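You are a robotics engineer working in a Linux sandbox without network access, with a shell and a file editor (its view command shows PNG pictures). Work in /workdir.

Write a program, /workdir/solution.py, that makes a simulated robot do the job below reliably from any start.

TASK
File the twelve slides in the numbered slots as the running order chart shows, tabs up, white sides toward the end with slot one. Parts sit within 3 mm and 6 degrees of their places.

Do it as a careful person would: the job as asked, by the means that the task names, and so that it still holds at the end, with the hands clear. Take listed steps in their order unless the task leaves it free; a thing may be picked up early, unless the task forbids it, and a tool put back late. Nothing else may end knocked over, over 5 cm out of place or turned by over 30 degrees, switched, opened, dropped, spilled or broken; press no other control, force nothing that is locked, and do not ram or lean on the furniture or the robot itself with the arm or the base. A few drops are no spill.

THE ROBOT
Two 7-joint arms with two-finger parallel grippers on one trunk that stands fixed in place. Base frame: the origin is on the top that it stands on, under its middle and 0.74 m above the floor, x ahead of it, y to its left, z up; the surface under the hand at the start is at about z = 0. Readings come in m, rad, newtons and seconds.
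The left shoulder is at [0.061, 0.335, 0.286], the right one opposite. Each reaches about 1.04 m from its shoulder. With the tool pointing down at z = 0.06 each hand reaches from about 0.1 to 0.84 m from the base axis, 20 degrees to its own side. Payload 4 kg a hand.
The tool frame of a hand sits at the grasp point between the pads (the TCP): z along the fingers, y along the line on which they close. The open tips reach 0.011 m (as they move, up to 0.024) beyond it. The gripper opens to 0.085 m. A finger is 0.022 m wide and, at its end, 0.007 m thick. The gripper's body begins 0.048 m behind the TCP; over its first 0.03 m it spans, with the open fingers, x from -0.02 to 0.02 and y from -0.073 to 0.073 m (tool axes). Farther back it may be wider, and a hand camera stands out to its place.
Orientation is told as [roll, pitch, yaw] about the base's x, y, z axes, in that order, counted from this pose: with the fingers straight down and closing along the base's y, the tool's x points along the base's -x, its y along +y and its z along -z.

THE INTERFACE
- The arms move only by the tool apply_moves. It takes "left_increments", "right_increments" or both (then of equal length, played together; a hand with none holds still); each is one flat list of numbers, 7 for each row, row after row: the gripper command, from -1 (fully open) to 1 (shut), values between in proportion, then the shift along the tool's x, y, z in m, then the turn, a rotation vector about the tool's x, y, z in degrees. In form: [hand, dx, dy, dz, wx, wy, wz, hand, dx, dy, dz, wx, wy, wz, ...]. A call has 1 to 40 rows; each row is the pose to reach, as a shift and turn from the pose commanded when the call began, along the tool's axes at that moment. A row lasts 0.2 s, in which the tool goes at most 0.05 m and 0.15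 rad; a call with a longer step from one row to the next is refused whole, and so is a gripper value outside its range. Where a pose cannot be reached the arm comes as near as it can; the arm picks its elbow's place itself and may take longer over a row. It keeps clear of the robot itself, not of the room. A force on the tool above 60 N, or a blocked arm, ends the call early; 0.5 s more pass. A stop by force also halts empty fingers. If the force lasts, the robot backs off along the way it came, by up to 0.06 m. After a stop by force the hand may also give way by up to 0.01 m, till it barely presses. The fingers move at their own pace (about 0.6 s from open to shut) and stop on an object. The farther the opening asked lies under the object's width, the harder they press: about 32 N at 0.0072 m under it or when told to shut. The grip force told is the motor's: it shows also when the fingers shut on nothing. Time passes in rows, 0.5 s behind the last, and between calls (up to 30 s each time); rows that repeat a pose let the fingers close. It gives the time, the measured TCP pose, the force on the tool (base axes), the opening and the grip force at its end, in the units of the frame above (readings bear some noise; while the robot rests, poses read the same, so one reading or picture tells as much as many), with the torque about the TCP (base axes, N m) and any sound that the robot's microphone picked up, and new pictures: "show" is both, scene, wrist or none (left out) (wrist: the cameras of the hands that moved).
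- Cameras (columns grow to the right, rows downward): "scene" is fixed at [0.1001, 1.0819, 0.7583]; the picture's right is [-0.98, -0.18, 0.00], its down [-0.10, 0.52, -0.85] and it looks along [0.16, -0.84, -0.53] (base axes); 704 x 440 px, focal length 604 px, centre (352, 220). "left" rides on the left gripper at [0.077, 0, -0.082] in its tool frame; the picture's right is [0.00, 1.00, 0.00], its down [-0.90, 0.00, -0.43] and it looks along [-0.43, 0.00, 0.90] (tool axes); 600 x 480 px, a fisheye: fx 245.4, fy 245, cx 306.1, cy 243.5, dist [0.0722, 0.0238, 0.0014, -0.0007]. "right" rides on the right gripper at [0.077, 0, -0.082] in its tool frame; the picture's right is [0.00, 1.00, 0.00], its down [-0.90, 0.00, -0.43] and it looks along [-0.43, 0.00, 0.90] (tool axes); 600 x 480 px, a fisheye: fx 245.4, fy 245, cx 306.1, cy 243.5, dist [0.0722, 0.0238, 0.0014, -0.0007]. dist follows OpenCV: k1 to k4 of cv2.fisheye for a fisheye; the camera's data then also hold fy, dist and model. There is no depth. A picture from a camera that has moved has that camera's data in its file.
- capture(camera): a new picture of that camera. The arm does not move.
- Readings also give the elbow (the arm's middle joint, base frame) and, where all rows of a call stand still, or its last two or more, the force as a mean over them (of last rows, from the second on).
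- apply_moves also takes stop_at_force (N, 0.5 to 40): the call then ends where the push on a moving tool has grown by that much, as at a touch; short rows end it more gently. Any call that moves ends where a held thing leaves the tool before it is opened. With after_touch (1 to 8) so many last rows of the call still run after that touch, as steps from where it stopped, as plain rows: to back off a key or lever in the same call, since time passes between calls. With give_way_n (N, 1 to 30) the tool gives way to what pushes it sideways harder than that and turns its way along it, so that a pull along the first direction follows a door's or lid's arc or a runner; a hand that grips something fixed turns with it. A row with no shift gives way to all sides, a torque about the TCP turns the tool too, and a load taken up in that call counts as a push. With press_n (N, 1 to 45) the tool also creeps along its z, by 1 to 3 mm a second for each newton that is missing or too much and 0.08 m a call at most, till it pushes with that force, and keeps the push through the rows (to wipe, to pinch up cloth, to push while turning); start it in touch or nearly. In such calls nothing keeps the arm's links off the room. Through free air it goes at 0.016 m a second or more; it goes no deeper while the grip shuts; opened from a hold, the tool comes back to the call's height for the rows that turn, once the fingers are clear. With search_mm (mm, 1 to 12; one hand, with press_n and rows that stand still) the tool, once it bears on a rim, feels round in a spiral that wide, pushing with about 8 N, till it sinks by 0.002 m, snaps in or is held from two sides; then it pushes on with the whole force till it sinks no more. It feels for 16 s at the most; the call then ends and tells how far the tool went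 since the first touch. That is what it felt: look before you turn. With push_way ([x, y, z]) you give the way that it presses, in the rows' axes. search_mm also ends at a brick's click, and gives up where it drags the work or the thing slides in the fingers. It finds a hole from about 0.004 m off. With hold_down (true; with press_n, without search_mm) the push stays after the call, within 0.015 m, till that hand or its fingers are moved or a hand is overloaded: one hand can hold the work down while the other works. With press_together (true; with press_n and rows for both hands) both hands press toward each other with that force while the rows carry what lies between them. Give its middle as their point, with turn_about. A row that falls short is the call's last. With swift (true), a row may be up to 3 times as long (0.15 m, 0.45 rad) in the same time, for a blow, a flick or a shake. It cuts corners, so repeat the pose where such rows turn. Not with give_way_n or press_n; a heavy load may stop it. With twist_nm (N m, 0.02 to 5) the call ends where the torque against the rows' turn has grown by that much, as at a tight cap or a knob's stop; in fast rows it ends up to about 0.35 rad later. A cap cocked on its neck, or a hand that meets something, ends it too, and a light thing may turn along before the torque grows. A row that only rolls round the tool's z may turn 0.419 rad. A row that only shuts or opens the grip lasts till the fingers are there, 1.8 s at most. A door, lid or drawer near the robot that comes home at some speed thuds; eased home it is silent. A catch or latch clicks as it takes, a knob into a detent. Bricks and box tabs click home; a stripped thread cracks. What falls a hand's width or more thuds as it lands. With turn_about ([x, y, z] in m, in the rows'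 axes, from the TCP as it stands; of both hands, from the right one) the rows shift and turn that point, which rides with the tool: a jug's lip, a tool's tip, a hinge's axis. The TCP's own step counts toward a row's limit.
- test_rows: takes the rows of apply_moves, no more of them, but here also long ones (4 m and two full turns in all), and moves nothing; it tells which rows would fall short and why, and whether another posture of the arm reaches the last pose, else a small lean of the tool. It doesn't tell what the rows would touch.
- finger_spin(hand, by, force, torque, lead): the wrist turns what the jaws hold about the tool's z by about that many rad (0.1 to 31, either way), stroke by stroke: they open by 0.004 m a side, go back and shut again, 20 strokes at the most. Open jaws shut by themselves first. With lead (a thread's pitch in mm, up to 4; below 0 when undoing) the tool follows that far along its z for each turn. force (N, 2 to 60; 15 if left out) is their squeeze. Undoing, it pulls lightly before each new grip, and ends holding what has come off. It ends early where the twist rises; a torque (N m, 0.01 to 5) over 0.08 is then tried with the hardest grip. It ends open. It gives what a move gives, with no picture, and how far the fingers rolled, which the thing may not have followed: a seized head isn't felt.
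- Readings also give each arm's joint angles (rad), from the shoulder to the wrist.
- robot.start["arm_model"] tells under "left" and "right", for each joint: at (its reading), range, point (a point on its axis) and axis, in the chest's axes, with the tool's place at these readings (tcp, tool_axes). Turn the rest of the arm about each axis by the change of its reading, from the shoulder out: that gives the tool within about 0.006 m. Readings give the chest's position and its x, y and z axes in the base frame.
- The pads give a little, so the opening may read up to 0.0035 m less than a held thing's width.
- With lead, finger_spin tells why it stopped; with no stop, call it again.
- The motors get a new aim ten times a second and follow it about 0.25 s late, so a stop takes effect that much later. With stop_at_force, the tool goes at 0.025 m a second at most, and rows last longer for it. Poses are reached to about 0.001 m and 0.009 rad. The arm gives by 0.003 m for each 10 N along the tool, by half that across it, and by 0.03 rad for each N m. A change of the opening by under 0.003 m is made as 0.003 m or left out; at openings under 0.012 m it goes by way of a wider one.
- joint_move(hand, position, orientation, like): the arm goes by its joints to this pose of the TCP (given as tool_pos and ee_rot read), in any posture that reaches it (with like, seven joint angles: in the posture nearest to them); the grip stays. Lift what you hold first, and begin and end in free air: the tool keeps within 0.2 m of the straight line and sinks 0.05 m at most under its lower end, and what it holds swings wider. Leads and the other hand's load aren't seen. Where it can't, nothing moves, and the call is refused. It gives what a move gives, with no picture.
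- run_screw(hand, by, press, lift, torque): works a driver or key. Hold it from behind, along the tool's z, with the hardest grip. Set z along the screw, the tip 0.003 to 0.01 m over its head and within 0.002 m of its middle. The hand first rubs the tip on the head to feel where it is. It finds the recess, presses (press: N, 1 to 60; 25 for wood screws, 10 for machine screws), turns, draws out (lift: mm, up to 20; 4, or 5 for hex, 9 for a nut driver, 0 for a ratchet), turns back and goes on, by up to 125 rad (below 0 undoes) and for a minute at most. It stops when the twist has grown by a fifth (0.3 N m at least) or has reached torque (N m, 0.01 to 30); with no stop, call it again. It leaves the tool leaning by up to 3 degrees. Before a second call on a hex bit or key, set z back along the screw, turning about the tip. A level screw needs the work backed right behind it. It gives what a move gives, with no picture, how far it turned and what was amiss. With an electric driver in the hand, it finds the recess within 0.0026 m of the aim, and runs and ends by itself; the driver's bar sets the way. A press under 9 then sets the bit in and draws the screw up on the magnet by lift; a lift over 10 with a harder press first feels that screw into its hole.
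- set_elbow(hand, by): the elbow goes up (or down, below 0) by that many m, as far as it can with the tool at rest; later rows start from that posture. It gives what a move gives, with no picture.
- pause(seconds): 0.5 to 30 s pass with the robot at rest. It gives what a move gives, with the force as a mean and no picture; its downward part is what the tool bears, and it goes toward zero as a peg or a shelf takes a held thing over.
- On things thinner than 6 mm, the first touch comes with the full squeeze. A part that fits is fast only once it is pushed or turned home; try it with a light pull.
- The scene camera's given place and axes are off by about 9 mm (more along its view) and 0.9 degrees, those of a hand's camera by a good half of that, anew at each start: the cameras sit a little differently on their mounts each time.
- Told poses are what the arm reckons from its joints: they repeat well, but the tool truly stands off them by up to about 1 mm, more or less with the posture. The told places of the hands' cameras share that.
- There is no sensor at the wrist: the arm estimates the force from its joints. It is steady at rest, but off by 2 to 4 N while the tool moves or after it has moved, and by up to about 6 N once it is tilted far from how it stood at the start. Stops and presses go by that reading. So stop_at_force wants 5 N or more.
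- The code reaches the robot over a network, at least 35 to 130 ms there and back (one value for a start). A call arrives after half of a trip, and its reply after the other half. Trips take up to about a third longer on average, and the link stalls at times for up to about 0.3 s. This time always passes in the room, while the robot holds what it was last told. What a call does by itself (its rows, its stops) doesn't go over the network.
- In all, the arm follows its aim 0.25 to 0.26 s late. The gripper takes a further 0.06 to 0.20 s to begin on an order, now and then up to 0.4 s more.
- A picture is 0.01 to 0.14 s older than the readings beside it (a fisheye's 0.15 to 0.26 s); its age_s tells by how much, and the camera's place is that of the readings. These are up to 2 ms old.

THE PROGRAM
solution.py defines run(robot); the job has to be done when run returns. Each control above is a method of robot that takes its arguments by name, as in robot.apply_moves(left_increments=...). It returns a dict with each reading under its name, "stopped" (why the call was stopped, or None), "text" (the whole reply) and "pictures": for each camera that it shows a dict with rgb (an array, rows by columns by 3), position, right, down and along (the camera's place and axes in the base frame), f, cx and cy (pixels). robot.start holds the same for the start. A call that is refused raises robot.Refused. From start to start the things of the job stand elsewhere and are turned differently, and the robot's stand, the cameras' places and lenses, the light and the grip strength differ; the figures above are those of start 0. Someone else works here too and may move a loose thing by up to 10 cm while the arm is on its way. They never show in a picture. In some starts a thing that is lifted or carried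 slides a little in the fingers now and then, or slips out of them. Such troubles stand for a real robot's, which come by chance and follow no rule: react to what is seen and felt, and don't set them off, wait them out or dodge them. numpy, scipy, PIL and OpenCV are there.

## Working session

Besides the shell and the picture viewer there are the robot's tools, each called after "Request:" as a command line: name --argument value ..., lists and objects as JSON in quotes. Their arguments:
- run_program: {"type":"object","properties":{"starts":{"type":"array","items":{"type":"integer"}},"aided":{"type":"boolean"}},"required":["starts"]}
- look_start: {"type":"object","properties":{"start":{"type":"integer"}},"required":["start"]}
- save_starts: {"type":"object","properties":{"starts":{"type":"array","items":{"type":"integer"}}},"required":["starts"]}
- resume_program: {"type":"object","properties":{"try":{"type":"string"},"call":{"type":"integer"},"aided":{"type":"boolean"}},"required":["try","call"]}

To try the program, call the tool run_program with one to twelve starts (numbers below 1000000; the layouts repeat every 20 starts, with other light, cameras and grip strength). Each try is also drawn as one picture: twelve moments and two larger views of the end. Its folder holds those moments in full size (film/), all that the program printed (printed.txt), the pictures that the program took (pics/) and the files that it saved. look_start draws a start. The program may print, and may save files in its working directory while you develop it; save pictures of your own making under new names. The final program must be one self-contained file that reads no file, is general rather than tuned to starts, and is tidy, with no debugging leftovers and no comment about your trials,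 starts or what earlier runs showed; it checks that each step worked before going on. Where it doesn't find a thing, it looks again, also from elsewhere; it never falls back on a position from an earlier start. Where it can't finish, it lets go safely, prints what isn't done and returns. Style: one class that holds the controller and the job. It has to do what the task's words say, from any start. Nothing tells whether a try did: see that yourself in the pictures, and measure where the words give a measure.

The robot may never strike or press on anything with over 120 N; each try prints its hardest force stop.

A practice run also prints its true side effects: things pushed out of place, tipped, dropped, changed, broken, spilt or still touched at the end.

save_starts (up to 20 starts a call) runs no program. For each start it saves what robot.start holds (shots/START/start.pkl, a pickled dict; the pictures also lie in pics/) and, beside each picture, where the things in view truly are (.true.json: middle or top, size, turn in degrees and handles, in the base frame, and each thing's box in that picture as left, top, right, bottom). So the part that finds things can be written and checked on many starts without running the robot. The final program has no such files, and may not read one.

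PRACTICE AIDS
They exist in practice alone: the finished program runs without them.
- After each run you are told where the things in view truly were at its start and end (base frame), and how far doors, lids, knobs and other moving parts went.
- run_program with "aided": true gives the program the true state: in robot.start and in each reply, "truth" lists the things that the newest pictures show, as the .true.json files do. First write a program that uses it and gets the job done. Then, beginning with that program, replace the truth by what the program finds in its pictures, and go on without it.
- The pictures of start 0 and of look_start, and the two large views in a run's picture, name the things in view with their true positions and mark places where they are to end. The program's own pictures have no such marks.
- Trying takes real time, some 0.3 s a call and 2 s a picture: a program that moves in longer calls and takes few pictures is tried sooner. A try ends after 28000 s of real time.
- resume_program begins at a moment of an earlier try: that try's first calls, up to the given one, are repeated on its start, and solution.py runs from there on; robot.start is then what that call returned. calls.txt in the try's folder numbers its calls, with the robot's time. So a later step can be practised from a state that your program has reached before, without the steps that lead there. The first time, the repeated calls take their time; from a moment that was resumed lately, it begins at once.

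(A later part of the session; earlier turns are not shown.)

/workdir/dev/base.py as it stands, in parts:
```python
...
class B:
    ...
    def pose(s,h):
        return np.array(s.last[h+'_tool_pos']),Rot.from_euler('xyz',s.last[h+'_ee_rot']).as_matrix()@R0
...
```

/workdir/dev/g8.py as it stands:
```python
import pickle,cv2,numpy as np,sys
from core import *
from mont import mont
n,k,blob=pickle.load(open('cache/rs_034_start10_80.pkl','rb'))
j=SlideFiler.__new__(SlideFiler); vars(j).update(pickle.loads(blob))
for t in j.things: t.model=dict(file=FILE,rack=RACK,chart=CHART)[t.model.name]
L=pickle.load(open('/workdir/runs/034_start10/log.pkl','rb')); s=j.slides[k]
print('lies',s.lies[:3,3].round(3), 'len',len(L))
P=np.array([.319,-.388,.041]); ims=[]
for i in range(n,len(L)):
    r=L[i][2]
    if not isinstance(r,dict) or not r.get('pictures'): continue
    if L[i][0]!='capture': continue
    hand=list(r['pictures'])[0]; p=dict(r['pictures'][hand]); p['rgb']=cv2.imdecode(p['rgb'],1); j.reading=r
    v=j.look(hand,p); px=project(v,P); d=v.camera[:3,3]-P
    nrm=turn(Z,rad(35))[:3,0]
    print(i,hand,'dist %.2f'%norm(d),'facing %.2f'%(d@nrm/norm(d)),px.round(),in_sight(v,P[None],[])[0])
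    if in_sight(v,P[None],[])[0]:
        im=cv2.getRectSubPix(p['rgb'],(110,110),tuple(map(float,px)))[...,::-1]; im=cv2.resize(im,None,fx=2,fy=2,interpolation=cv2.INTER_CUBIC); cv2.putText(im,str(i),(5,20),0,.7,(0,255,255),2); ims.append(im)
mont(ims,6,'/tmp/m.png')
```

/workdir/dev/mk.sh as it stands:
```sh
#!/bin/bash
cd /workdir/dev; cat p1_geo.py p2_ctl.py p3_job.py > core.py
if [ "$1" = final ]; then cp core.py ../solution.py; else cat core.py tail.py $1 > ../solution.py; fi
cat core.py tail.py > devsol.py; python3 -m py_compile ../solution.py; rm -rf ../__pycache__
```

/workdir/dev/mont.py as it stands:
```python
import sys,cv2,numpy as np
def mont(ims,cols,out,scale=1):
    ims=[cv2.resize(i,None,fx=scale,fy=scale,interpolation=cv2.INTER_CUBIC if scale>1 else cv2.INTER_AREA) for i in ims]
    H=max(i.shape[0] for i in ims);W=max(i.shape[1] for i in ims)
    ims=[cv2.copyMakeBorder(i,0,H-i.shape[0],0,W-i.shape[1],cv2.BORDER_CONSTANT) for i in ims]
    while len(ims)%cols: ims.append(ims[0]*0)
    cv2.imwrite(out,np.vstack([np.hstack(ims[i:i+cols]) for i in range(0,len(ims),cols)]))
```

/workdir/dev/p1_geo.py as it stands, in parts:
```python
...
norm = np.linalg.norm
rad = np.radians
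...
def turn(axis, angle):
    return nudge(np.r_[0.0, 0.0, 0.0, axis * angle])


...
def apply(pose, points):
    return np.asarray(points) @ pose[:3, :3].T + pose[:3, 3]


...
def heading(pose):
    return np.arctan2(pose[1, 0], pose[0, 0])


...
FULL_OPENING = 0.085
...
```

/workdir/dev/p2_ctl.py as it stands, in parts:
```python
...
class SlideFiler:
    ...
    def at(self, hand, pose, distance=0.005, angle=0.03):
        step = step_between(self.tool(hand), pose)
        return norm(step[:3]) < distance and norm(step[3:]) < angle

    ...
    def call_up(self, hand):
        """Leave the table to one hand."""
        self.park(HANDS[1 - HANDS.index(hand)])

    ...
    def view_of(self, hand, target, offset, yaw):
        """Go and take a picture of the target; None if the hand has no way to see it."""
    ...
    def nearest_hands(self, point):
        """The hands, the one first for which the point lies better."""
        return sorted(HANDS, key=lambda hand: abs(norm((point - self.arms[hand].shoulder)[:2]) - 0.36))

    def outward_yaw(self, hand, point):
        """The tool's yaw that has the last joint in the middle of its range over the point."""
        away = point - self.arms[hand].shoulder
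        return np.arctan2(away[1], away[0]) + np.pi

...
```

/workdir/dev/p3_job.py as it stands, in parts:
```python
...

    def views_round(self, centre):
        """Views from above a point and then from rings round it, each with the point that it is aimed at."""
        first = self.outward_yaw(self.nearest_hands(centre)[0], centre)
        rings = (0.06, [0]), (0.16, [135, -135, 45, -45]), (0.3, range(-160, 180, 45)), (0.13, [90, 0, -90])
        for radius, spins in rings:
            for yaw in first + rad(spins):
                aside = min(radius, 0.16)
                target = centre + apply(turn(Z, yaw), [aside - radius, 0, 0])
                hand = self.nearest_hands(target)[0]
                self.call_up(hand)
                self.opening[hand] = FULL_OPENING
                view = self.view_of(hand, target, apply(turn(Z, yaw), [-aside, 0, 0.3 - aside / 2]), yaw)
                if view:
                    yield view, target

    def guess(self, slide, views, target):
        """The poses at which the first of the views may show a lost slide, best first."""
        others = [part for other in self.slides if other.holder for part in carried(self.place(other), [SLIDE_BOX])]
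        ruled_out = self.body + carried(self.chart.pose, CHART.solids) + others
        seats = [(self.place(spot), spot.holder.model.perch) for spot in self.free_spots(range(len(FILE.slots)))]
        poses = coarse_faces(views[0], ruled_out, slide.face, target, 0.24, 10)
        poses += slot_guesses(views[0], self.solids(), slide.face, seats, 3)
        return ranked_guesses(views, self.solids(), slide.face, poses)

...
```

```bash
cd /workdir/dev; export OMP_NUM_THREADS=1 OPENBLAS_NUM_THREADS=1; python3 - <<'E'
s=open('g8.py').read()
s=s.replace("    if not isinstance(r,dict) or not r.get('pictures'): continue","    if isinstance(r,dict) and 'right_tool_pos' in r: j.reading=r\n    if not isinstance(r,dict) or not r.get('pictures'): continue").replace("; j.reading=r\n    v=","\n    v=")
open('g8.py','w').write(s)
E
python3 g8.py
```

```text
lies [ 0.214 -0.171  0.142] len 173
72 right dist 0.36 facing 0.28 [481. 247.] True
75 right dist 0.39 facing -0.15 [178. 302.] True
79 right dist 0.24 facing -0.12 [200.  86.] True
82 right dist 0.22 facing -0.04 [34. 64.] False
86 right dist 0.32 facing -0.09 [227. 246.] True
89 right dist 0.21 facing -0.06 [118.  -7.] False
92 right dist 0.44 facing 0.29 [365. 323.] True
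96 left dist 0.50 facing 0.36 [520. 313.] True
99 left dist 0.44 facing 0.52 [652. 223.] False
102 left dist 0.38 facing 0.38 [695. -23.] False
106 right dist 0.29 facing 0.60 [538. 152.] True
109 right dist 0.27 facing -0.68 [227. 397.] False
112 right dist 0.20 facing -0.18 [278. 129.] True
115 right dist 0.27 facing 0.73 [463. 195.] True
118 right dist 0.41 facing 0.80 [464. 286.] True
121 right dist 0.38 facing 0.60 [344. 284.] True
124 right dist 0.37 facing 0.80 [417. 241.] True
127 right dist 0.32 facing 0.70 [481. 187.] True
130 right dist 0.53 facing 0.57 [399. 336.] False
134 left dist 0.51 facing 0.36 [504. 321.] True
137 left dist 0.45 facing 0.52 [631. 235.] False
140 left dist 0.38 facing 0.39 [710.   1.] False
143 left dist 0.59 facing 0.19 [104. 347.] False
148 right dist 0.57 facing 0.28 [317. 349.] True
151 right dist 0.52 facing 0.32 [460. 421.] False
154 right dist 0.51 facing 0.48 [549. 259.] True
158 left dist 0.53 facing -0.26 [246. 392.] False
161 left dist 0.46 facing -0.51 [ 35. 279.] True
165 right dist 0.42 facing 0.03 [254. 375.] False
168 right dist 0.37 facing 0.46 [476. 305.] True
171 right dist 0.23 facing 0.27 [419.  -7.] False
```

View /tmp/m.png

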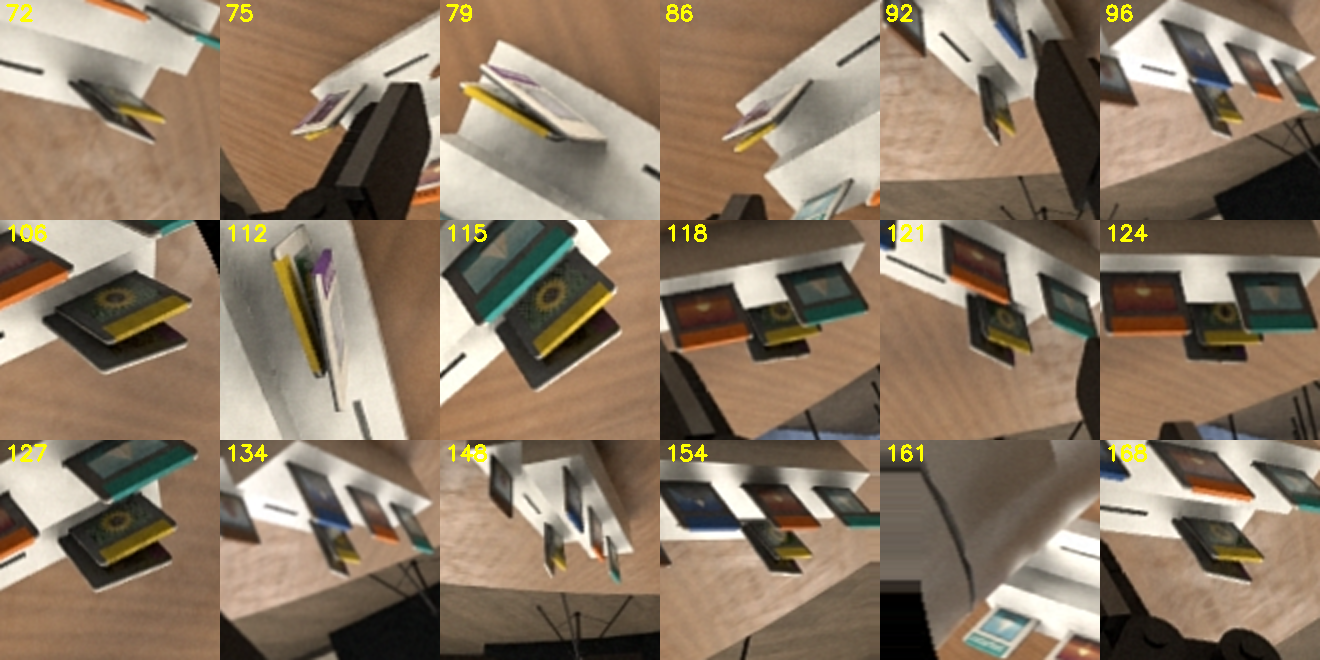

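```bash
cd /workdir/dev; export OMP_NUM_THREADS=1 OPENBLAS_NUM_THREADS=1; mkdir -p old/v35; cp p1_geo.py p2_ctl.py p3_job.py old/v35/; python3 - <<'E'
s=open('p3_job.py').read()
a=s.index("    def views_round(self, centre):"); b=s.index("    def guess(self")
s=s[:a]+'''    def views_round(self, centre):
        """Views from above a point, from rings round it and of each holder's sides, with the points aimed at."""
        first = self.outward_yaw(self.nearest_hands(centre)[0], centre)
        rings = ((0.06, 0, [0]), (0.16, 0, [135, -135, 45, -45]), (0.16, 0.14, range(-160, 180, 45)),
                 (0.13, 0, [90, 0, -90]))
        aims = [(centre - apply(turn(Z, yaw), out * X), aside, yaw)
                for aside, out, spins in rings for yaw in first + rad(spins)]
        for holder in sorted(self.racks + [self.file], key=lambda holder: norm(holder.pose[:3, 3] - centre)):
            aims += [(holder.pose[:3, 3], 0.16, heading(holder.pose) + spin) for spin in rad([0, 180, 90, -90])]
        for target, aside, yaw in aims:
            hand = self.nearest_hands(target)[0]
            self.call_up(hand)
            self.opening[hand] = FULL_OPENING
            view = self.view_of(hand, target, apply(turn(Z, yaw), [-aside, 0, 0.3 - aside / 2]), yaw)
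            if view:
                yield view, target

'''+s[b:]
open('p3_job.py','w').write(s)
E
python3 rs.py 034_start10 80; ./mk.sh x_res.py; cat x_drop.py
```

```text
resume 034_start10 call 67 slide 1

_SEED = 9
_tr = SlideFiler.travel; _st = Record(rng=None, todo=None)
def _travel(s, hand, pose):
    if _st.rng is None:
        _st.rng = np.random.default_rng([_SEED, int(np.asarray(s.robot.start['pictures']['scene']['rgb']).sum())])
        _st.todo = set(_st.rng.choice(12, 5, replace=False).tolist())
    if s.held and s.held.slide.number in _st.todo:
        _st.todo.remove(s.held.slide.number)
        path = s.route(hand, s.tool(hand), pose, s.held.pose)
        path = (s.line(s.aimed[hand], path[0], 0.048) + path[1:] + [pose])[:39]; total = len(path); u = _st.rng.uniform(); n = int(_st.rng.integers(*((1, min(8, total)) if u < .75 else (max(total - 4, 1), total))))
        path = path[:n + 3]; rows = s.rows(hand, path); v = rows[hand + '_increments']
        for i in range(n - 1, len(path)): v[7 * i] = -0.5
        print('  FORCED DROP row', n, 'of', total, 'call', len(s.robot.log)); s.reading = s.robot.apply_moves(**rows); s.aimed[hand] = s.tool(hand); s.set_fingers(hand, 0.065); s.set_fingers(hand, 0.04)
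        return False
    return _tr(s, hand, pose)
SlideFiler.travel = _travel
```

Request:
resume_program --try "034_start10" --call 67 --aided true

```text
start 10: the program ran to its end; ended at 682 s after 169 calls; force stops 0; side effects: none; picture: runs/036_start10/film.png
truly, at the start (base frame, m): slide file middle [0.212, 0.001, 0.019], turned 19.0 degrees; lightning slide middle [0.282, -0.327, 0.031], turned -55.0 degrees; rainbow slide middle [0.24, 0.216, 0.031], turned -112.0 degrees; sunset slide middle [0.335, -0.29, 0.055], turned -55.0 degrees; moon slide middle [0.33, 0.267, 0.055], turned -112.0 degrees; lighthouse slide middle [0.302, 0.368, 0.031], turned -112.0 degrees; mountain slide middle [0.289, -0.223, 0.055], turned -55.0 degrees; oak slide middle [0.299, 0.192, 0.055], turned -112.0 degrees; sailboat slide middle [0.382, -0.358, 0.055], turned -55.0 degrees; dunes slide middle [0.271, 0.292, 0.031], turned -112.0 degrees; barn slide middle [0.236, -0.259, 0.031], turned -55.0 degrees; bridge slide middle [0.361, 0.343, 0.055], turned -112.0 degrees; sunflower slide middle [0.329, -0.394, 0.031], turned -55.0 degrees; running order chart middle [0.631, -0.117, 0.133], turned -80.0 degrees; viewing rack middle [0.309, -0.308, 0.02], turned -55.0 degrees; viewing rack middle [0.3, 0.28, 0.02], turned -112.0 degrees
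truly, at the end (base frame, m): slide file middle [0.212, 0.001, 0.019], turned 19.0 degrees; lightning slide middle [0.144, -0.011, 0.031], turned -71.0 degrees; rainbow slide middle [0.24, 0.216, 0.031], turned -112.0 degrees; sunset slide middle [0.335, -0.29, 0.055], turned -55.0 degrees; mountain slide middle [0.289, -0.223, 0.055], turned -55.0 degrees; oak slide middle [0.299, 0.192, 0.055], turned -112.0 degrees; sailboat slide middle [0.382, -0.358, 0.055], turned -55.0 degrees; dunes slide middle [0.271, 0.292, 0.031], turned -112.0 degrees; barn slide middle [0.236, -0.259, 0.031], turned -55.0 degrees; sunflower slide middle [0.331, -0.393, 0.031], turned -55.0 degrees; viewing rack middle [0.3, 0.28, 0.02], turned -112.0 degrees; viewing rack middle [0.309, -0.309, 0.02], turned -55.0 degrees
```

```bash
cd /workdir/dev; grep -v "^ *$" ../runs/036_start10/printed.txt | cut -c1-180
```

```text
   joint_move left
   inspect #8 guess 1.04 [ 0.277 -0.22   0.064] -> 0.72 [ 0.277 -0.22   0.064] x [ 0.8  0.6 -0. ]
   inspect #25 guess 1.03 [ 0.142 -0.012  0.027] -> 1.09 [ 0.143 -0.011  0.025] x [-0.9 -0.3 -0.3]
   inspect #39 guess 1.03 [ 0.14  -0.012  0.023] -> 1.05 [ 0.14  -0.012  0.023] x [-0.9 -0.3 -0.1]
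   inspect #69 guess 1.01 [ 0.16  -0.009  0.038] -> 0.86 [ 0.158 -0.012  0.034] x [-0.1 -0.1 -1. ]
   inspect #97 guess 1.46 [ 0.318 -0.39   0.042] -> 1.80 [ 0.319 -0.389  0.04 ] x [0.9 0.5 0. ]
  FOUND call 107 [ 0.3185 -0.3895  0.0401] n [0.89 0.46 0.  ] up [ 0.46 -0.89  0.  ] true [0.319, -0.388, 0.041] yaw 27.0 tilt 90 z [0.016, 0.066] cpu 260
  PINCH call 108 right tool tilt 0 z in slide [ 0. -1.  0.] held True force [-1.8, -1.9, -1.0] gap 0.0027
  LAY call 113 True [ 0.38  -0.48   0.002] [-0.87 -0.5   0.  ] cpu 1
   inspect #120 guess 1.43 [ 0.382 -0.485  0.006] -> 1.83 [ 0.382 -0.484  0.002] x [ 0.  0. -1.]
  FOUND call 130 [ 0.382  -0.4841  0.0023] n [ 0.04  0.03 -1.  ] up [-0.86 -0.51 -0.05] true [0.381, -0.483, 0.002] yaw 121.0 tilt 90 z [0.0, 0.003] cpu 16
  PICK call 131 right tool tilt 55 z in slide [ 0.57  0.   -0.82] held True force [-0.6, -1.5, -2.4] gap 0.05
  insert file 16  call 137
   hold #138 ok 1 sh 0.98 best 0.87 d [-0.  -0.1 -1. ] [-0.3  0.  -0.3]
   fit #138 file pin 1.00 sh 1.00 n 141 d [ 0.9  0.  -0.5] [-0.3 -0.  -0. ]
   hold #141 ok 1 sh 0.95 best 0.87 d [ 0.  -0.   0.2] [-0.1  0.2 -0.3]
   fit #147 file pin 1.00 sh 1.00 n 108 d [-0.4 -0.3 -0.3] [-0.2 -0.   0. ]
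   seat #147 0.91 lean 0 size 0.64 ok 1
SLIDE 1 call 149 right dark lean 0 t 651
   fit #150 file pin 1.00 sh 1.00 n 125 d [ 1.1 -0.5  0.8] [-0.2  0.   0. ]
   seat #150 0.70 lean 0 size 0.22 ok 1
   hold #157 ok 1 sh 0.82 best 0.82 d [ 0.5 -0.2  1.3] [ 0.3  0.2 -0.1]
  insert file 1  call 159
   hold #160 ok 1 sh 0.84 best 0.68 d [-0.7 -0.6 -0.7] [ 0.  -0.3 -0.3]
   fit #160 file pin 1.00 sh 1.00 n 168 d [-0.6  0.   0.3] [-0.1 -0.1 -0.1]
   hold #163 ok 1 sh 0.78 best 0.73 d [-0.2  0.2 -0.3] [ 0.2 -0.1 -0.2]
   fit #163 file pin 1.00 sh 1.00 n 155 d [-0.2 -0.1 -1.1] [-0.2 -0.   0. ]
   fit #169 file pin 1.00 sh 1.00 n 138 d [-0.1  0.5  1. ] [-0.1 -0.1  0. ]
   seat #169 0.80 lean 0 size 0.37 ok 1
FILED
```

```bash
cd /workdir/dev; sed -i 's/_SEED = 9/_SEED = 10/' x_drop.py; ./mk.sh x_drop.py; cat ev.sh ok.py
```

```text
#!/bin/bash
# events of runs: ev.sh PREFIX
cd /workdir/runs
for d in $1*; do echo "== $d"; python3 - $d <<'P'
import sys,re
cur='0'; stops=0
for l in open(sys.argv[1]+'/printed.txt'):
    l=l.strip()
    if l.startswith('SLIDE'): cur=l.split()[1]; continue
    m=re.match(r'hold #(\d+) ok (\d) sh (\S+) best (\S+) d \[(.*?)\] \[(.*?)\]',l)
    if m:
        d=list(map(float,m[5].split())); a=list(map(float,m[6].split()))
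        if m[2]=='1' and max(map(abs,d))<8 and max(map(abs,a))<5 and float(m[4])+float(m[3])>1.15: continue
    elif re.match(r'seat #\d+ (0\.[5-9]\d|1.00)',l): continue
    elif l.startswith(('fit #','CAL','insert file','test:','joint_move','cpu')) or 'slipped out' in l or not l or (l.startswith('ORDER') and 'OK flipped []' in l): continue
    l=re.sub(r'stopped in row (\d+) \(\w+ hand\): the (force|held thing).*',r'\2 row \1',l); l=re.sub(r'\[ +','[',re.sub(r' +',' ',l))
    if l.startswith('FORCED'): l='S'+cur+' '+l
    l=re.sub(r' n \[.*?\] up \[.*?\]| z \[.*|force \[.*|z in slide \[.*?\] ','',l)
    if l.startswith(('SOUND','insert rack','LAY','The file is not','The rack is not')) and 'False' not in l or l.startswith('PICK') and 'held True' in l: continue
    m=re.match(r'inspect #\d+ guess \S+ .* -> (\S+)',l)
    if m and float(m[1])>1.45: continue
    m=re.match(r'FOUND call (\d+) \[(.*?)\] true \[(.*?)\] yaw \S+ tilt (\d+)',l)
    if m:
        a=list(map(float,m[2].split())); b=list(map(float,m[3].split(','))); e=max(abs(x-y) for x,y in zip(a,b))
        if e<.0025 and b[2]<.003: continue
        l='FOUND %s [%s] tilt %s err %.0f'%(m[1],m[3],m[4],e*1e3)
    if 'stop: force' in l:
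        stops+=1; print(l.split()[0] if stops<25 else '',end=''); continue
    print(' ',l[:130])
P
done
# judge aided runs by the last truth of each slide: ok.py PREFIX
import sys,glob,pickle,numpy as np
ORDER='lightning rainbow sunset moon lighthouse mountain oak sailboat dunes barn bridge sunflower'.split()
for d in sorted(glob.glob(f'/workdir/runs/{sys.argv[1]}*')):
    L=pickle.load(open(d+'/log.pkl','rb')); T={}
    for n,k,o in L:
        for t in (o or {}).get('truth') or []: T[t['name']]=t
    f=T['slide file']; a=np.radians(f['yaw']); u=np.array([np.cos(a),np.sin(a)]); w=np.array([-u[1],u[0]]); bad=[]
    for k,n in enumerate(ORDER):
        t=T[n+' slide']; p=np.array(t['centre'][:2])-f['centre'][:2]; e=np.r_[p@u-(k-7.5)*.009,p@w-.0103,t['centre'][2]-.031]
        if abs(e).max()>.0025 or abs((t['yaw']-f['yaw']+270)%360-180)>4 or t['tilt']>5: bad.append((k+1,(e*1000).round().tolist(),t['tilt']))
    print(d.split('/')[-1],'OK' if not bad else bad[:4])
```

Request:
run_program --starts '[4,12,15,17,8,3]' --aided true

```text
start 4: the program ran to its end; ended at 1321 s after 660 calls; force stops 0; side effects: none; picture: runs/037_start4/film.png
truly, at the start (base frame, m): slide file middle [0.179, 0.011, 0.019], turned -40.0 degrees; lightning slide middle [0.314, -0.233, 0.031], turned -59.0 degrees; rainbow slide middle [0.147, 0.179, 0.031], turned -102.0 degrees; sunset slide middle [0.369, -0.2, 0.055], turned -59.0 degrees; moon slide middle [0.228, 0.245, 0.055], turned -102.0 degrees; lighthouse slide middle [0.183, 0.339, 0.031], turned -102.0 degrees; mountain slide middle [0.326, -0.13, 0.055], turned -59.0 degrees; oak slide middle [0.21, 0.165, 0.055], turned -102.0 degrees; sailboat slide middle [0.411, -0.271, 0.055],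 turned -59.0 degrees; dunes slide middle [0.165, 0.259, 0.031], turned -102.0 degrees; barn slide middle [0.271, -0.163, 0.031], turned -59.0 degrees; bridge slide middle [0.245, 0.325, 0.055], turned -102.0 degrees; sunflower slide middle [0.356, -0.304, 0.031], turned -59.0 degrees; running order chart middle [0.571, 0.091, 0.133], turned -92.0 degrees; viewing rack middle [0.341, -0.217, 0.02], turned -59.0 degrees; pen pot middle [0.59, -0.5, 0.049], turned -90.0 degrees
truly, at the end (base frame, m): slide file middle [0.178, 0.011, 0.019], turned -40.0 degrees; lightning slide middle [0.134, 0.063, 0.031], turned -130.0 degrees; rainbow slide middle [0.141, 0.058, 0.031], turned -130.0 degrees; sunset slide middle [0.147, 0.051, 0.031], turned -130.0 degrees; moon slide middle [0.154, 0.045, 0.031], turned -130.0 degrees; lighthouse slide middle [0.161, 0.04, 0.031], turned -130.0 degrees; mountain slide middle [0.168, 0.034, 0.031], turned -130.0 degrees; oak slide middle [0.175, 0.028, 0.031], turned -130.0 degrees; sailboat slide middle [0.182, 0.023, 0.031], turned -130.0 degrees; dunes slide middle [0.188, 0.017, 0.031], turned -130.0 degrees; barn slide middle [0.195, 0.011, 0.031], turned -130.0 degrees; bridge slide middle [0.202, 0.005, 0.031], turned -130.0 degrees; sunflower slide middle [0.209, -0.001, 0.031], turned -130.0 degrees

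start 12: the program ran to its end; ended at 1414 s after 709 calls; force stops 0; side effects: none; picture: runs/037_start12/film.png
truly, at the start (base frame, m): slide file middle [0.416, -0.011, 0.019], turned 34.0 degrees; lightning slide middle [0.351, -0.26, 0.031], turned -116.0 degrees; rainbow slide middle [0.285, 0.249, 0.031], turned -53.0 degrees; sunset slide middle [0.409, -0.288, 0.055], turned -116.0 degrees; moon slide middle [0.287, 0.353, 0.055], turned -53.0 degrees; lighthouse slide middle [0.187, 0.38, 0.031], turned -53.0 degrees; mountain slide middle [0.445, -0.215, 0.055], turned -116.0 degrees; oak slide middle [0.336, 0.287, 0.055], turned -53.0 degrees; sailboat slide middle [0.372, -0.362, 0.055], turned -116.0 degrees; dunes slide middle [0.236, 0.315, 0.031], turned -53.0 degrees; barn slide middle [0.388, -0.186, 0.031], turned -116.0 degrees; bridge slide middle [0.238, 0.418, 0.055], turned -53.0 degrees; sunflower slide middle [0.315, -0.333, 0.031], turned -116.0 degrees; viewing rack middle [0.38, -0.274, 0.02], turned -116.0 degrees; running order chart middle [0.671, 0.034, 0.133], turned -91.0 degrees; pen pot middle [0.69, -0.5, 0.049], turned -90.0 degrees
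truly, at the end (base frame, m): slide file middle [0.417, -0.011, 0.019], turned 34.0 degrees; lightning slide middle [0.354, -0.039, 0.031], turned -56.0 degrees; rainbow slide middle [0.362, -0.034, 0.031], turned -56.0 degrees; sunset slide middle [0.369, -0.029, 0.031], turned -56.0 degrees; moon slide middle [0.376, -0.025, 0.031], turned -56.0 degrees; lighthouse slide middle [0.384, -0.02, 0.031], turned -56.0 degrees; mountain slide middle [0.392, -0.014, 0.031], turned -56.0 degrees; oak slide middle [0.399, -0.009, 0.031], turned -56.0 degrees; sailboat slide middle [0.406, -0.004, 0.031], turned -56.0 degrees; dunes slide middle [0.414, 0.001, 0.031], turned -56.0 degrees; barn slide middle [0.422, 0.006, 0.031], turned -56.0 degrees; bridge slide middle [0.429, 0.011, 0.031], turned -56.0 degrees; sunflower slide middle [0.437, 0.015, 0.031], turned -56.0 degrees; viewing rack middle [0.261, 0.333, 0.02], turned -53.0 degrees

start 15: the program ran to its end; ended at 1298 s after 606 calls; force stops 0; side effects: none; picture: runs/037_start15/film.png
truly, at the start (base frame, m): slide file middle [0.261, 0.053, 0.019], turned 101.0 degrees; lightning slide middle [0.212, -0.189, 0.031], turned -116.0 degrees; rainbow slide middle [0.266, 0.201, 0.031], turned -91.0 degrees; sunset slide middle [0.269, -0.217, 0.055], turned -116.0 degrees; moon slide middle [0.332, 0.282, 0.055], turned -91.0 degrees; lighthouse slide middle [0.27, 0.365, 0.031], turned -91.0 degrees; mountain slide middle [0.305, -0.144, 0.055], turned -116.0 degrees; oak slide middle [0.33, 0.2, 0.055], turned -91.0 degrees; sailboat slide middle [0.233, -0.291, 0.055], turned -116.0 degrees; dunes slide middle [0.268, 0.283, 0.031], turned -91.0 degrees; barn slide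 middle [0.248, -0.115, 0.031], turned -116.0 degrees; bridge slide middle [0.334, 0.364, 0.055], turned -91.0 degrees; sunflower slide middle [0.176, -0.263, 0.031], turned -116.0 degrees; running order chart middle [0.504, 0.143, 0.133], turned -90.0 degrees; pen pot middle [0.54, -0.4, 0.049], turned -90.0 degrees; viewing rack middle [0.3, 0.283, 0.02], turned -91.0 degrees
truly, at the end (base frame, m): slide file middle [0.261, 0.052, 0.019], turned 101.0 degrees; lightning slide middle [0.262, -0.016, 0.031], turned 11.0 degrees; rainbow slide middle [0.26, -0.007, 0.031], turned 11.0 degrees; sunset slide middle [0.259, 0.002, 0.031], turned 11.0 degrees; moon slide middle [0.257, 0.011, 0.031], turned 11.0 degrees; lighthouse slide middle [0.255, 0.019, 0.031], turned 11.0 degrees; mountain slide middle [0.255, 0.028, 0.031], turned 11.0 degrees; oak slide middle [0.252, 0.037, 0.031], turned 11.0 degrees; sailboat slide middle [0.251, 0.046, 0.031], turned 11.0 degrees; dunes slide middle [0.25, 0.055, 0.031], turned 11.0 degrees; barn slide middle [0.247, 0.063, 0.031], turned 11.0 degrees; bridge slide middle [0.246, 0.072, 0.031], turned 11.0 degrees; sunflower slide middle [0.244, 0.081, 0.031], turned 11.0 degrees; magnifying glass middle [0.52, 0.54, 0.009], turned -70.0 degrees

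start 17: the program ran to its end; ended at 1536 s after 716 calls; force stops 0; side effects: none; picture: runs/037_start17/film.png
truly, at the start (base frame, m): slide file middle [0.397, 0.005, 0.019], turned -28.0 degrees; lightning slide middle [0.387, -0.297, 0.031], turned -72.0 degrees; rainbow slide middle [0.266, 0.137, 0.031], turned -78.0 degrees; sunset slide middle [0.448, -0.277, 0.055], turned -72.0 degrees; moon slide middle [0.311, 0.231, 0.055], turned -78.0 degrees; lighthouse slide middle [0.232, 0.298, 0.031], turned -78.0 degrees; mountain slide middle [0.422, -0.199, 0.055], turned -72.0 degrees; oak slide middle [0.328, 0.151, 0.055], turned -78.0 degrees; sailboat slide middle [0.474, -0.355, 0.055], turned -72.0 degrees; dunes slide middle [0.249, 0.218, 0.031], turned -78.0 degrees; barn slide middle [0.362, -0.219, 0.031], turned -72.0 degrees; bridge slide middle [0.294, 0.311, 0.055], turned -78.0 degrees; sunflower slide middle [0.413, -0.375, 0.031], turned -72.0 degrees; running order chart middle [0.657, 0.014, 0.133], turned -97.0 degrees; viewing rack middle [0.418, -0.287, 0.02], turned -72.0 degrees; viewing rack middle [0.28, 0.224, 0.02], turned -78.0 degrees
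truly, at the end (base frame, m): slide file middle [0.397, 0.005, 0.019], turned -28.0 degrees; lightning slide middle [0.343, 0.047, 0.031], turned -118.0 degrees; rainbow slide middle [0.351, 0.043, 0.031], turned -118.0 degrees; sunset slide middle [0.359, 0.039, 0.031], turned -118.0 degrees; moon slide middle [0.366, 0.034, 0.031], turned -118.0 degrees; lighthouse slide middle [0.375, 0.03, 0.031], turned -118.0 degrees; mountain slide middle [0.382, 0.025, 0.031], turned -118.0 degrees; oak slide middle [0.391, 0.021, 0.031], turned -118.0 degrees; dunes slide middle [0.406, 0.012, 0.031], turned -118.0 degrees; barn slide middle [0.414, 0.008, 0.031], turned -118.0 degrees

start 8: the program ran to its end; ended at 2138 s after 889 calls; force stops 0; side effects: none; picture: runs/037_start8/film.png
truly, at the start (base frame, m): slide file middle [0.064, 0.151, 0.019], turned 81.0 degrees; lightning slide middle [0.13, -0.119, 0.031], turned -82.0 degrees; rainbow slide middle [0.277, 0.157, 0.031], turned -110.0 degrees; sunset slide middle [0.194, -0.11, 0.055], turned -82.0 degrees; moon slide middle [0.365, 0.213, 0.055], turned -110.0 degrees; lighthouse slide middle [0.332, 0.311, 0.031], turned -110.0 degrees; mountain slide middle [0.182, -0.029, 0.055], turned -82.0 degrees; oak slide middle [0.337, 0.135, 0.055], turned -110.0 degrees; sailboat slide middle [0.205, -0.191, 0.055], turned -82.0 degrees; dunes slide middle [0.304, 0.234, 0.031], turned -110.0 degrees; barn slide middle [0.118, -0.038, 0.031], turned -82.0 degrees; bridge slide middle [0.392, 0.29, 0.055], turned -110.0 degrees; sunflower slide middle [0.142, -0.2, 0.031], turned -82.0 degrees; running order chart middle [0.564, 0.074, 0.133], turned -94.0 degrees; magnifying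 glass middle [0.57, 0.49, 0.009], turned -70.0 degrees; viewing rack middle [0.335, 0.223, 0.02], turned -110.0 degrees
truly, at the end (base frame, m): slide file middle [0.064, 0.151, 0.019], turned 81.0 degrees; lightning slide middle [0.042, 0.086, 0.031], turned -9.0 degrees; rainbow slide middle [0.044, 0.094, 0.031], turned -9.0 degrees; sunset slide middle [0.046, 0.103, 0.031], turned -9.0 degrees; moon slide middle [0.046, 0.113, 0.031], turned -9.0 degrees; lighthouse slide middle [0.048, 0.121, 0.031], turned -9.0 degrees; mountain slide middle [0.049, 0.13, 0.031], turned -9.0 degrees; oak slide middle [0.05, 0.139, 0.031], turned -9.0 degrees; sailboat slide middle [0.053, 0.148, 0.031], turned -9.0 degrees; dunes slide middle [0.054, 0.156, 0.031], turned -9.0 degrees; barn slide middle [0.055, 0.166, 0.031], turned -9.0 degrees; bridge slide middle [0.056, 0.175, 0.031], turned -9.0 degrees; sunflower slide middle [0.059, 0.183, 0.031], turned -9.0 degrees

start 3: the program ran to its end; ended at 1636 s after 743 calls; force stops 0; side effects: none; picture: runs/037_start3/film.png
truly, at the start (base frame, m): slide file middle [0.406, -0.073, 0.019], turned -89.0 degrees; lightning slide middle [0.28, -0.373, 0.031], turned -71.0 degrees; rainbow slide middle [0.364, 0.119, 0.031], turned -108.0 degrees; sunset slide middle [0.34, -0.353, 0.055], turned -71.0 degrees; moon slide middle [0.451, 0.177, 0.055], turned -108.0 degrees; lighthouse slide middle [0.416, 0.275, 0.031], turned -108.0 degrees; mountain slide middle [0.314, -0.275, 0.055], turned -71.0 degrees; oak slide middle [0.425, 0.099, 0.055], turned -108.0 degrees; sailboat slide middle [0.367, -0.43, 0.055], turned -71.0 degrees; dunes slide middle [0.39, 0.197, 0.031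], turned -108.0 degrees; barn slide middle [0.254, -0.295, 0.031], turned -71.0 degrees; bridge slide middle [0.477, 0.255, 0.055], turned -108.0 degrees; sunflower slide middle [0.306, -0.451, 0.031], turned -71.0 degrees; viewing rack middle [0.31, -0.363, 0.02], turned -71.0 degrees; pen pot middle [0.69, -0.55, 0.049], turned -90.0 degrees; running order chart middle [0.661, -0.089, 0.133], turned -97.0 degrees
truly, at the end (base frame, m): slide file middle [0.406, -0.073, 0.019], turned -89.0 degrees; lightning slide middle [0.417, -0.005, 0.031], turned -180.0 degrees; rainbow slide middle [0.416, -0.014, 0.031], turned -179.0 degrees; sunset slide middle [0.416, -0.023, 0.031], turned -179.0 degrees; moon slide middle [0.417, -0.032, 0.031], turned -179.0 degrees; lighthouse slide middle [0.416, -0.041, 0.031], turned -179.0 degrees; mountain slide middle [0.416, -0.05, 0.031], turned -179.0 degrees; oak slide middle [0.417, -0.059, 0.031], turned -179.0 degrees; sailboat slide middle [0.416, -0.068, 0.031], turned -179.0 degrees; dunes slide middle [0.416, -0.077, 0.031], turned -179.0 degrees; barn slide middle [0.417, -0.086, 0.031], turned -179.0 degrees; bridge slide middle [0.417, -0.095, 0.031], turned -179.0 degrees; sunflower slide middle [0.417, -0.104, 0.031], turned -179.0 degrees; viewing rack middle [0.31, -0.363, 0.02], turned -71.0 degrees
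```

```bash
cd /workdir/dev; export OMP_NUM_THREADS=1 OPENBLAS_NUM_THREADS=1; ./mk.sh final; diff ../solution.py old/final_035.py | head -50; python3 ok.py 037; for d in ../runs/037_*; do echo $d $(grep -c "FORCED DROP" $d/printed.txt) $(grep -c "slipped out" $d/printed.txt) $(grep -E "All twelve|not done" $d/printed.txt); done
```

```text
1555c1555
<         """Views from above a point, from rings round it and of each holder's sides, with the points aimed at."""
---
>         """Views from above a point and then from rings round it, each with the point that it is aimed at."""
1557,1569c1557,1567
<         rings = ((0.06, 0, [0]), (0.16, 0, [135, -135, 45, -45]), (0.16, 0.14, range(-160, 180, 45)),
<                  (0.13, 0, [90, 0, -90]))
<         aims = [(centre - apply(turn(Z, yaw), out * X), aside, yaw)
<                 for aside, out, spins in rings for yaw in first + rad(spins)]
<         for holder in sorted(self.racks + [self.file], key=lambda holder: norm(holder.pose[:3, 3] - centre)):
<             aims += [(holder.pose[:3, 3], 0.16, heading(holder.pose) + spin) for spin in rad([0, 180, 90, -90])]
<         for target, aside, yaw in aims:
<             hand = self.nearest_hands(target)[0]
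<             self.call_up(hand)
<             self.opening[hand] = FULL_OPENING
<             view = self.view_of(hand, target, apply(turn(Z, yaw), [-aside, 0, 0.3 - aside / 2]), yaw)
<             if view:
<                 yield view, target
---
>         rings = (0.06, [0]), (0.16, [135, -135, 45, -45]), (0.3, range(-160, 180, 45)), (0.13, [90, 0, -90])
>         for radius, spins in rings:
>             for yaw in first + rad(spins):
>                 aside = min(radius, 0.16)
>                 target = centre + apply(turn(Z, yaw), [aside - radius, 0, 0])
>                 hand = self.nearest_hands(target)[0]
>                 self.call_up(hand)
>                 self.opening[hand] = FULL_OPENING
>                 view = self.view_of(hand, target, apply(turn(Z, yaw), [-aside, 0, 0.3 - aside / 2]), yaw)
>                 if view:
>                     yield view, target
037_start12 OK
037_start15 OK
037_start17 OK
037_start3 OK
037_start4 OK
037_start8 OK
../runs/037_start12 5 5 All twelve slides are filed.
../runs/037_start15 5 5 All twelve slides are filed.
../runs/037_start17 5 5 All twelve slides are filed.
../runs/037_start3 5 5 All twelve slides are filed.
../runs/037_start4 5 5 All twelve slides are filed.
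../runs/037_start8 5 7 All twelve slides are filed.
```

```bash
cd /workdir; echo "classes: $(grep -c '^class ' solution.py)  long lines: $(awk 'length>120' solution.py | wc -l)"; grep -n -i -E "truth|pickle|open\(|imread|imwrite|np\.load|np\.save|_Dev|_Rec|debug|todo|trial|start [0-9]|sleep" solution.py; grep -n "print(" solution.py; grep -n -E "^(import|from) " solution.py; md5sum solution.py
```

```text
classes: 1  long lines: 0
481:    trials = np.array(list(product(*[np.linspace(-1, 1, 2 * n + 1) for n in counts])))
486:    index = np.clip(np.rint(2 * (trials @ sway + reach)).astype(int), 0, merit.shape[1] - 1)
487:    scores = merit[np.arange(len(merit)), index].mean(1) * (1 - 0.04 * (trials ** 2).sum(1))
488:    step[axes] = trials[scores.argmax()] * np.array(spans)[axes]
1061:                print(f"The {hand} arm could not be parked.")
1370:        print(f"The {thing.model.name} is not where it was; looking for it.")
1792:                print(f"Slide {slide.number + 1} slipped out of the fingers; looking for it.")
1809:            print("All twelve slides are filed.")
1812:            print(f"The job is not done: {trouble}. Slides not filed: {left or 'all'}.")
9:from the reader. All three have their origin on the table.
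11:from functools import cache
12:from itertools import product
13:from types import SimpleNamespace as Record
15:import cv2
16:import numpy as np
17:from scipy.optimize import linear_sum_assignment
18:from scipy.spatial.transform import Rotation
8adc818ef40c8ef1ad72565f5f67b52f  solution.py
```

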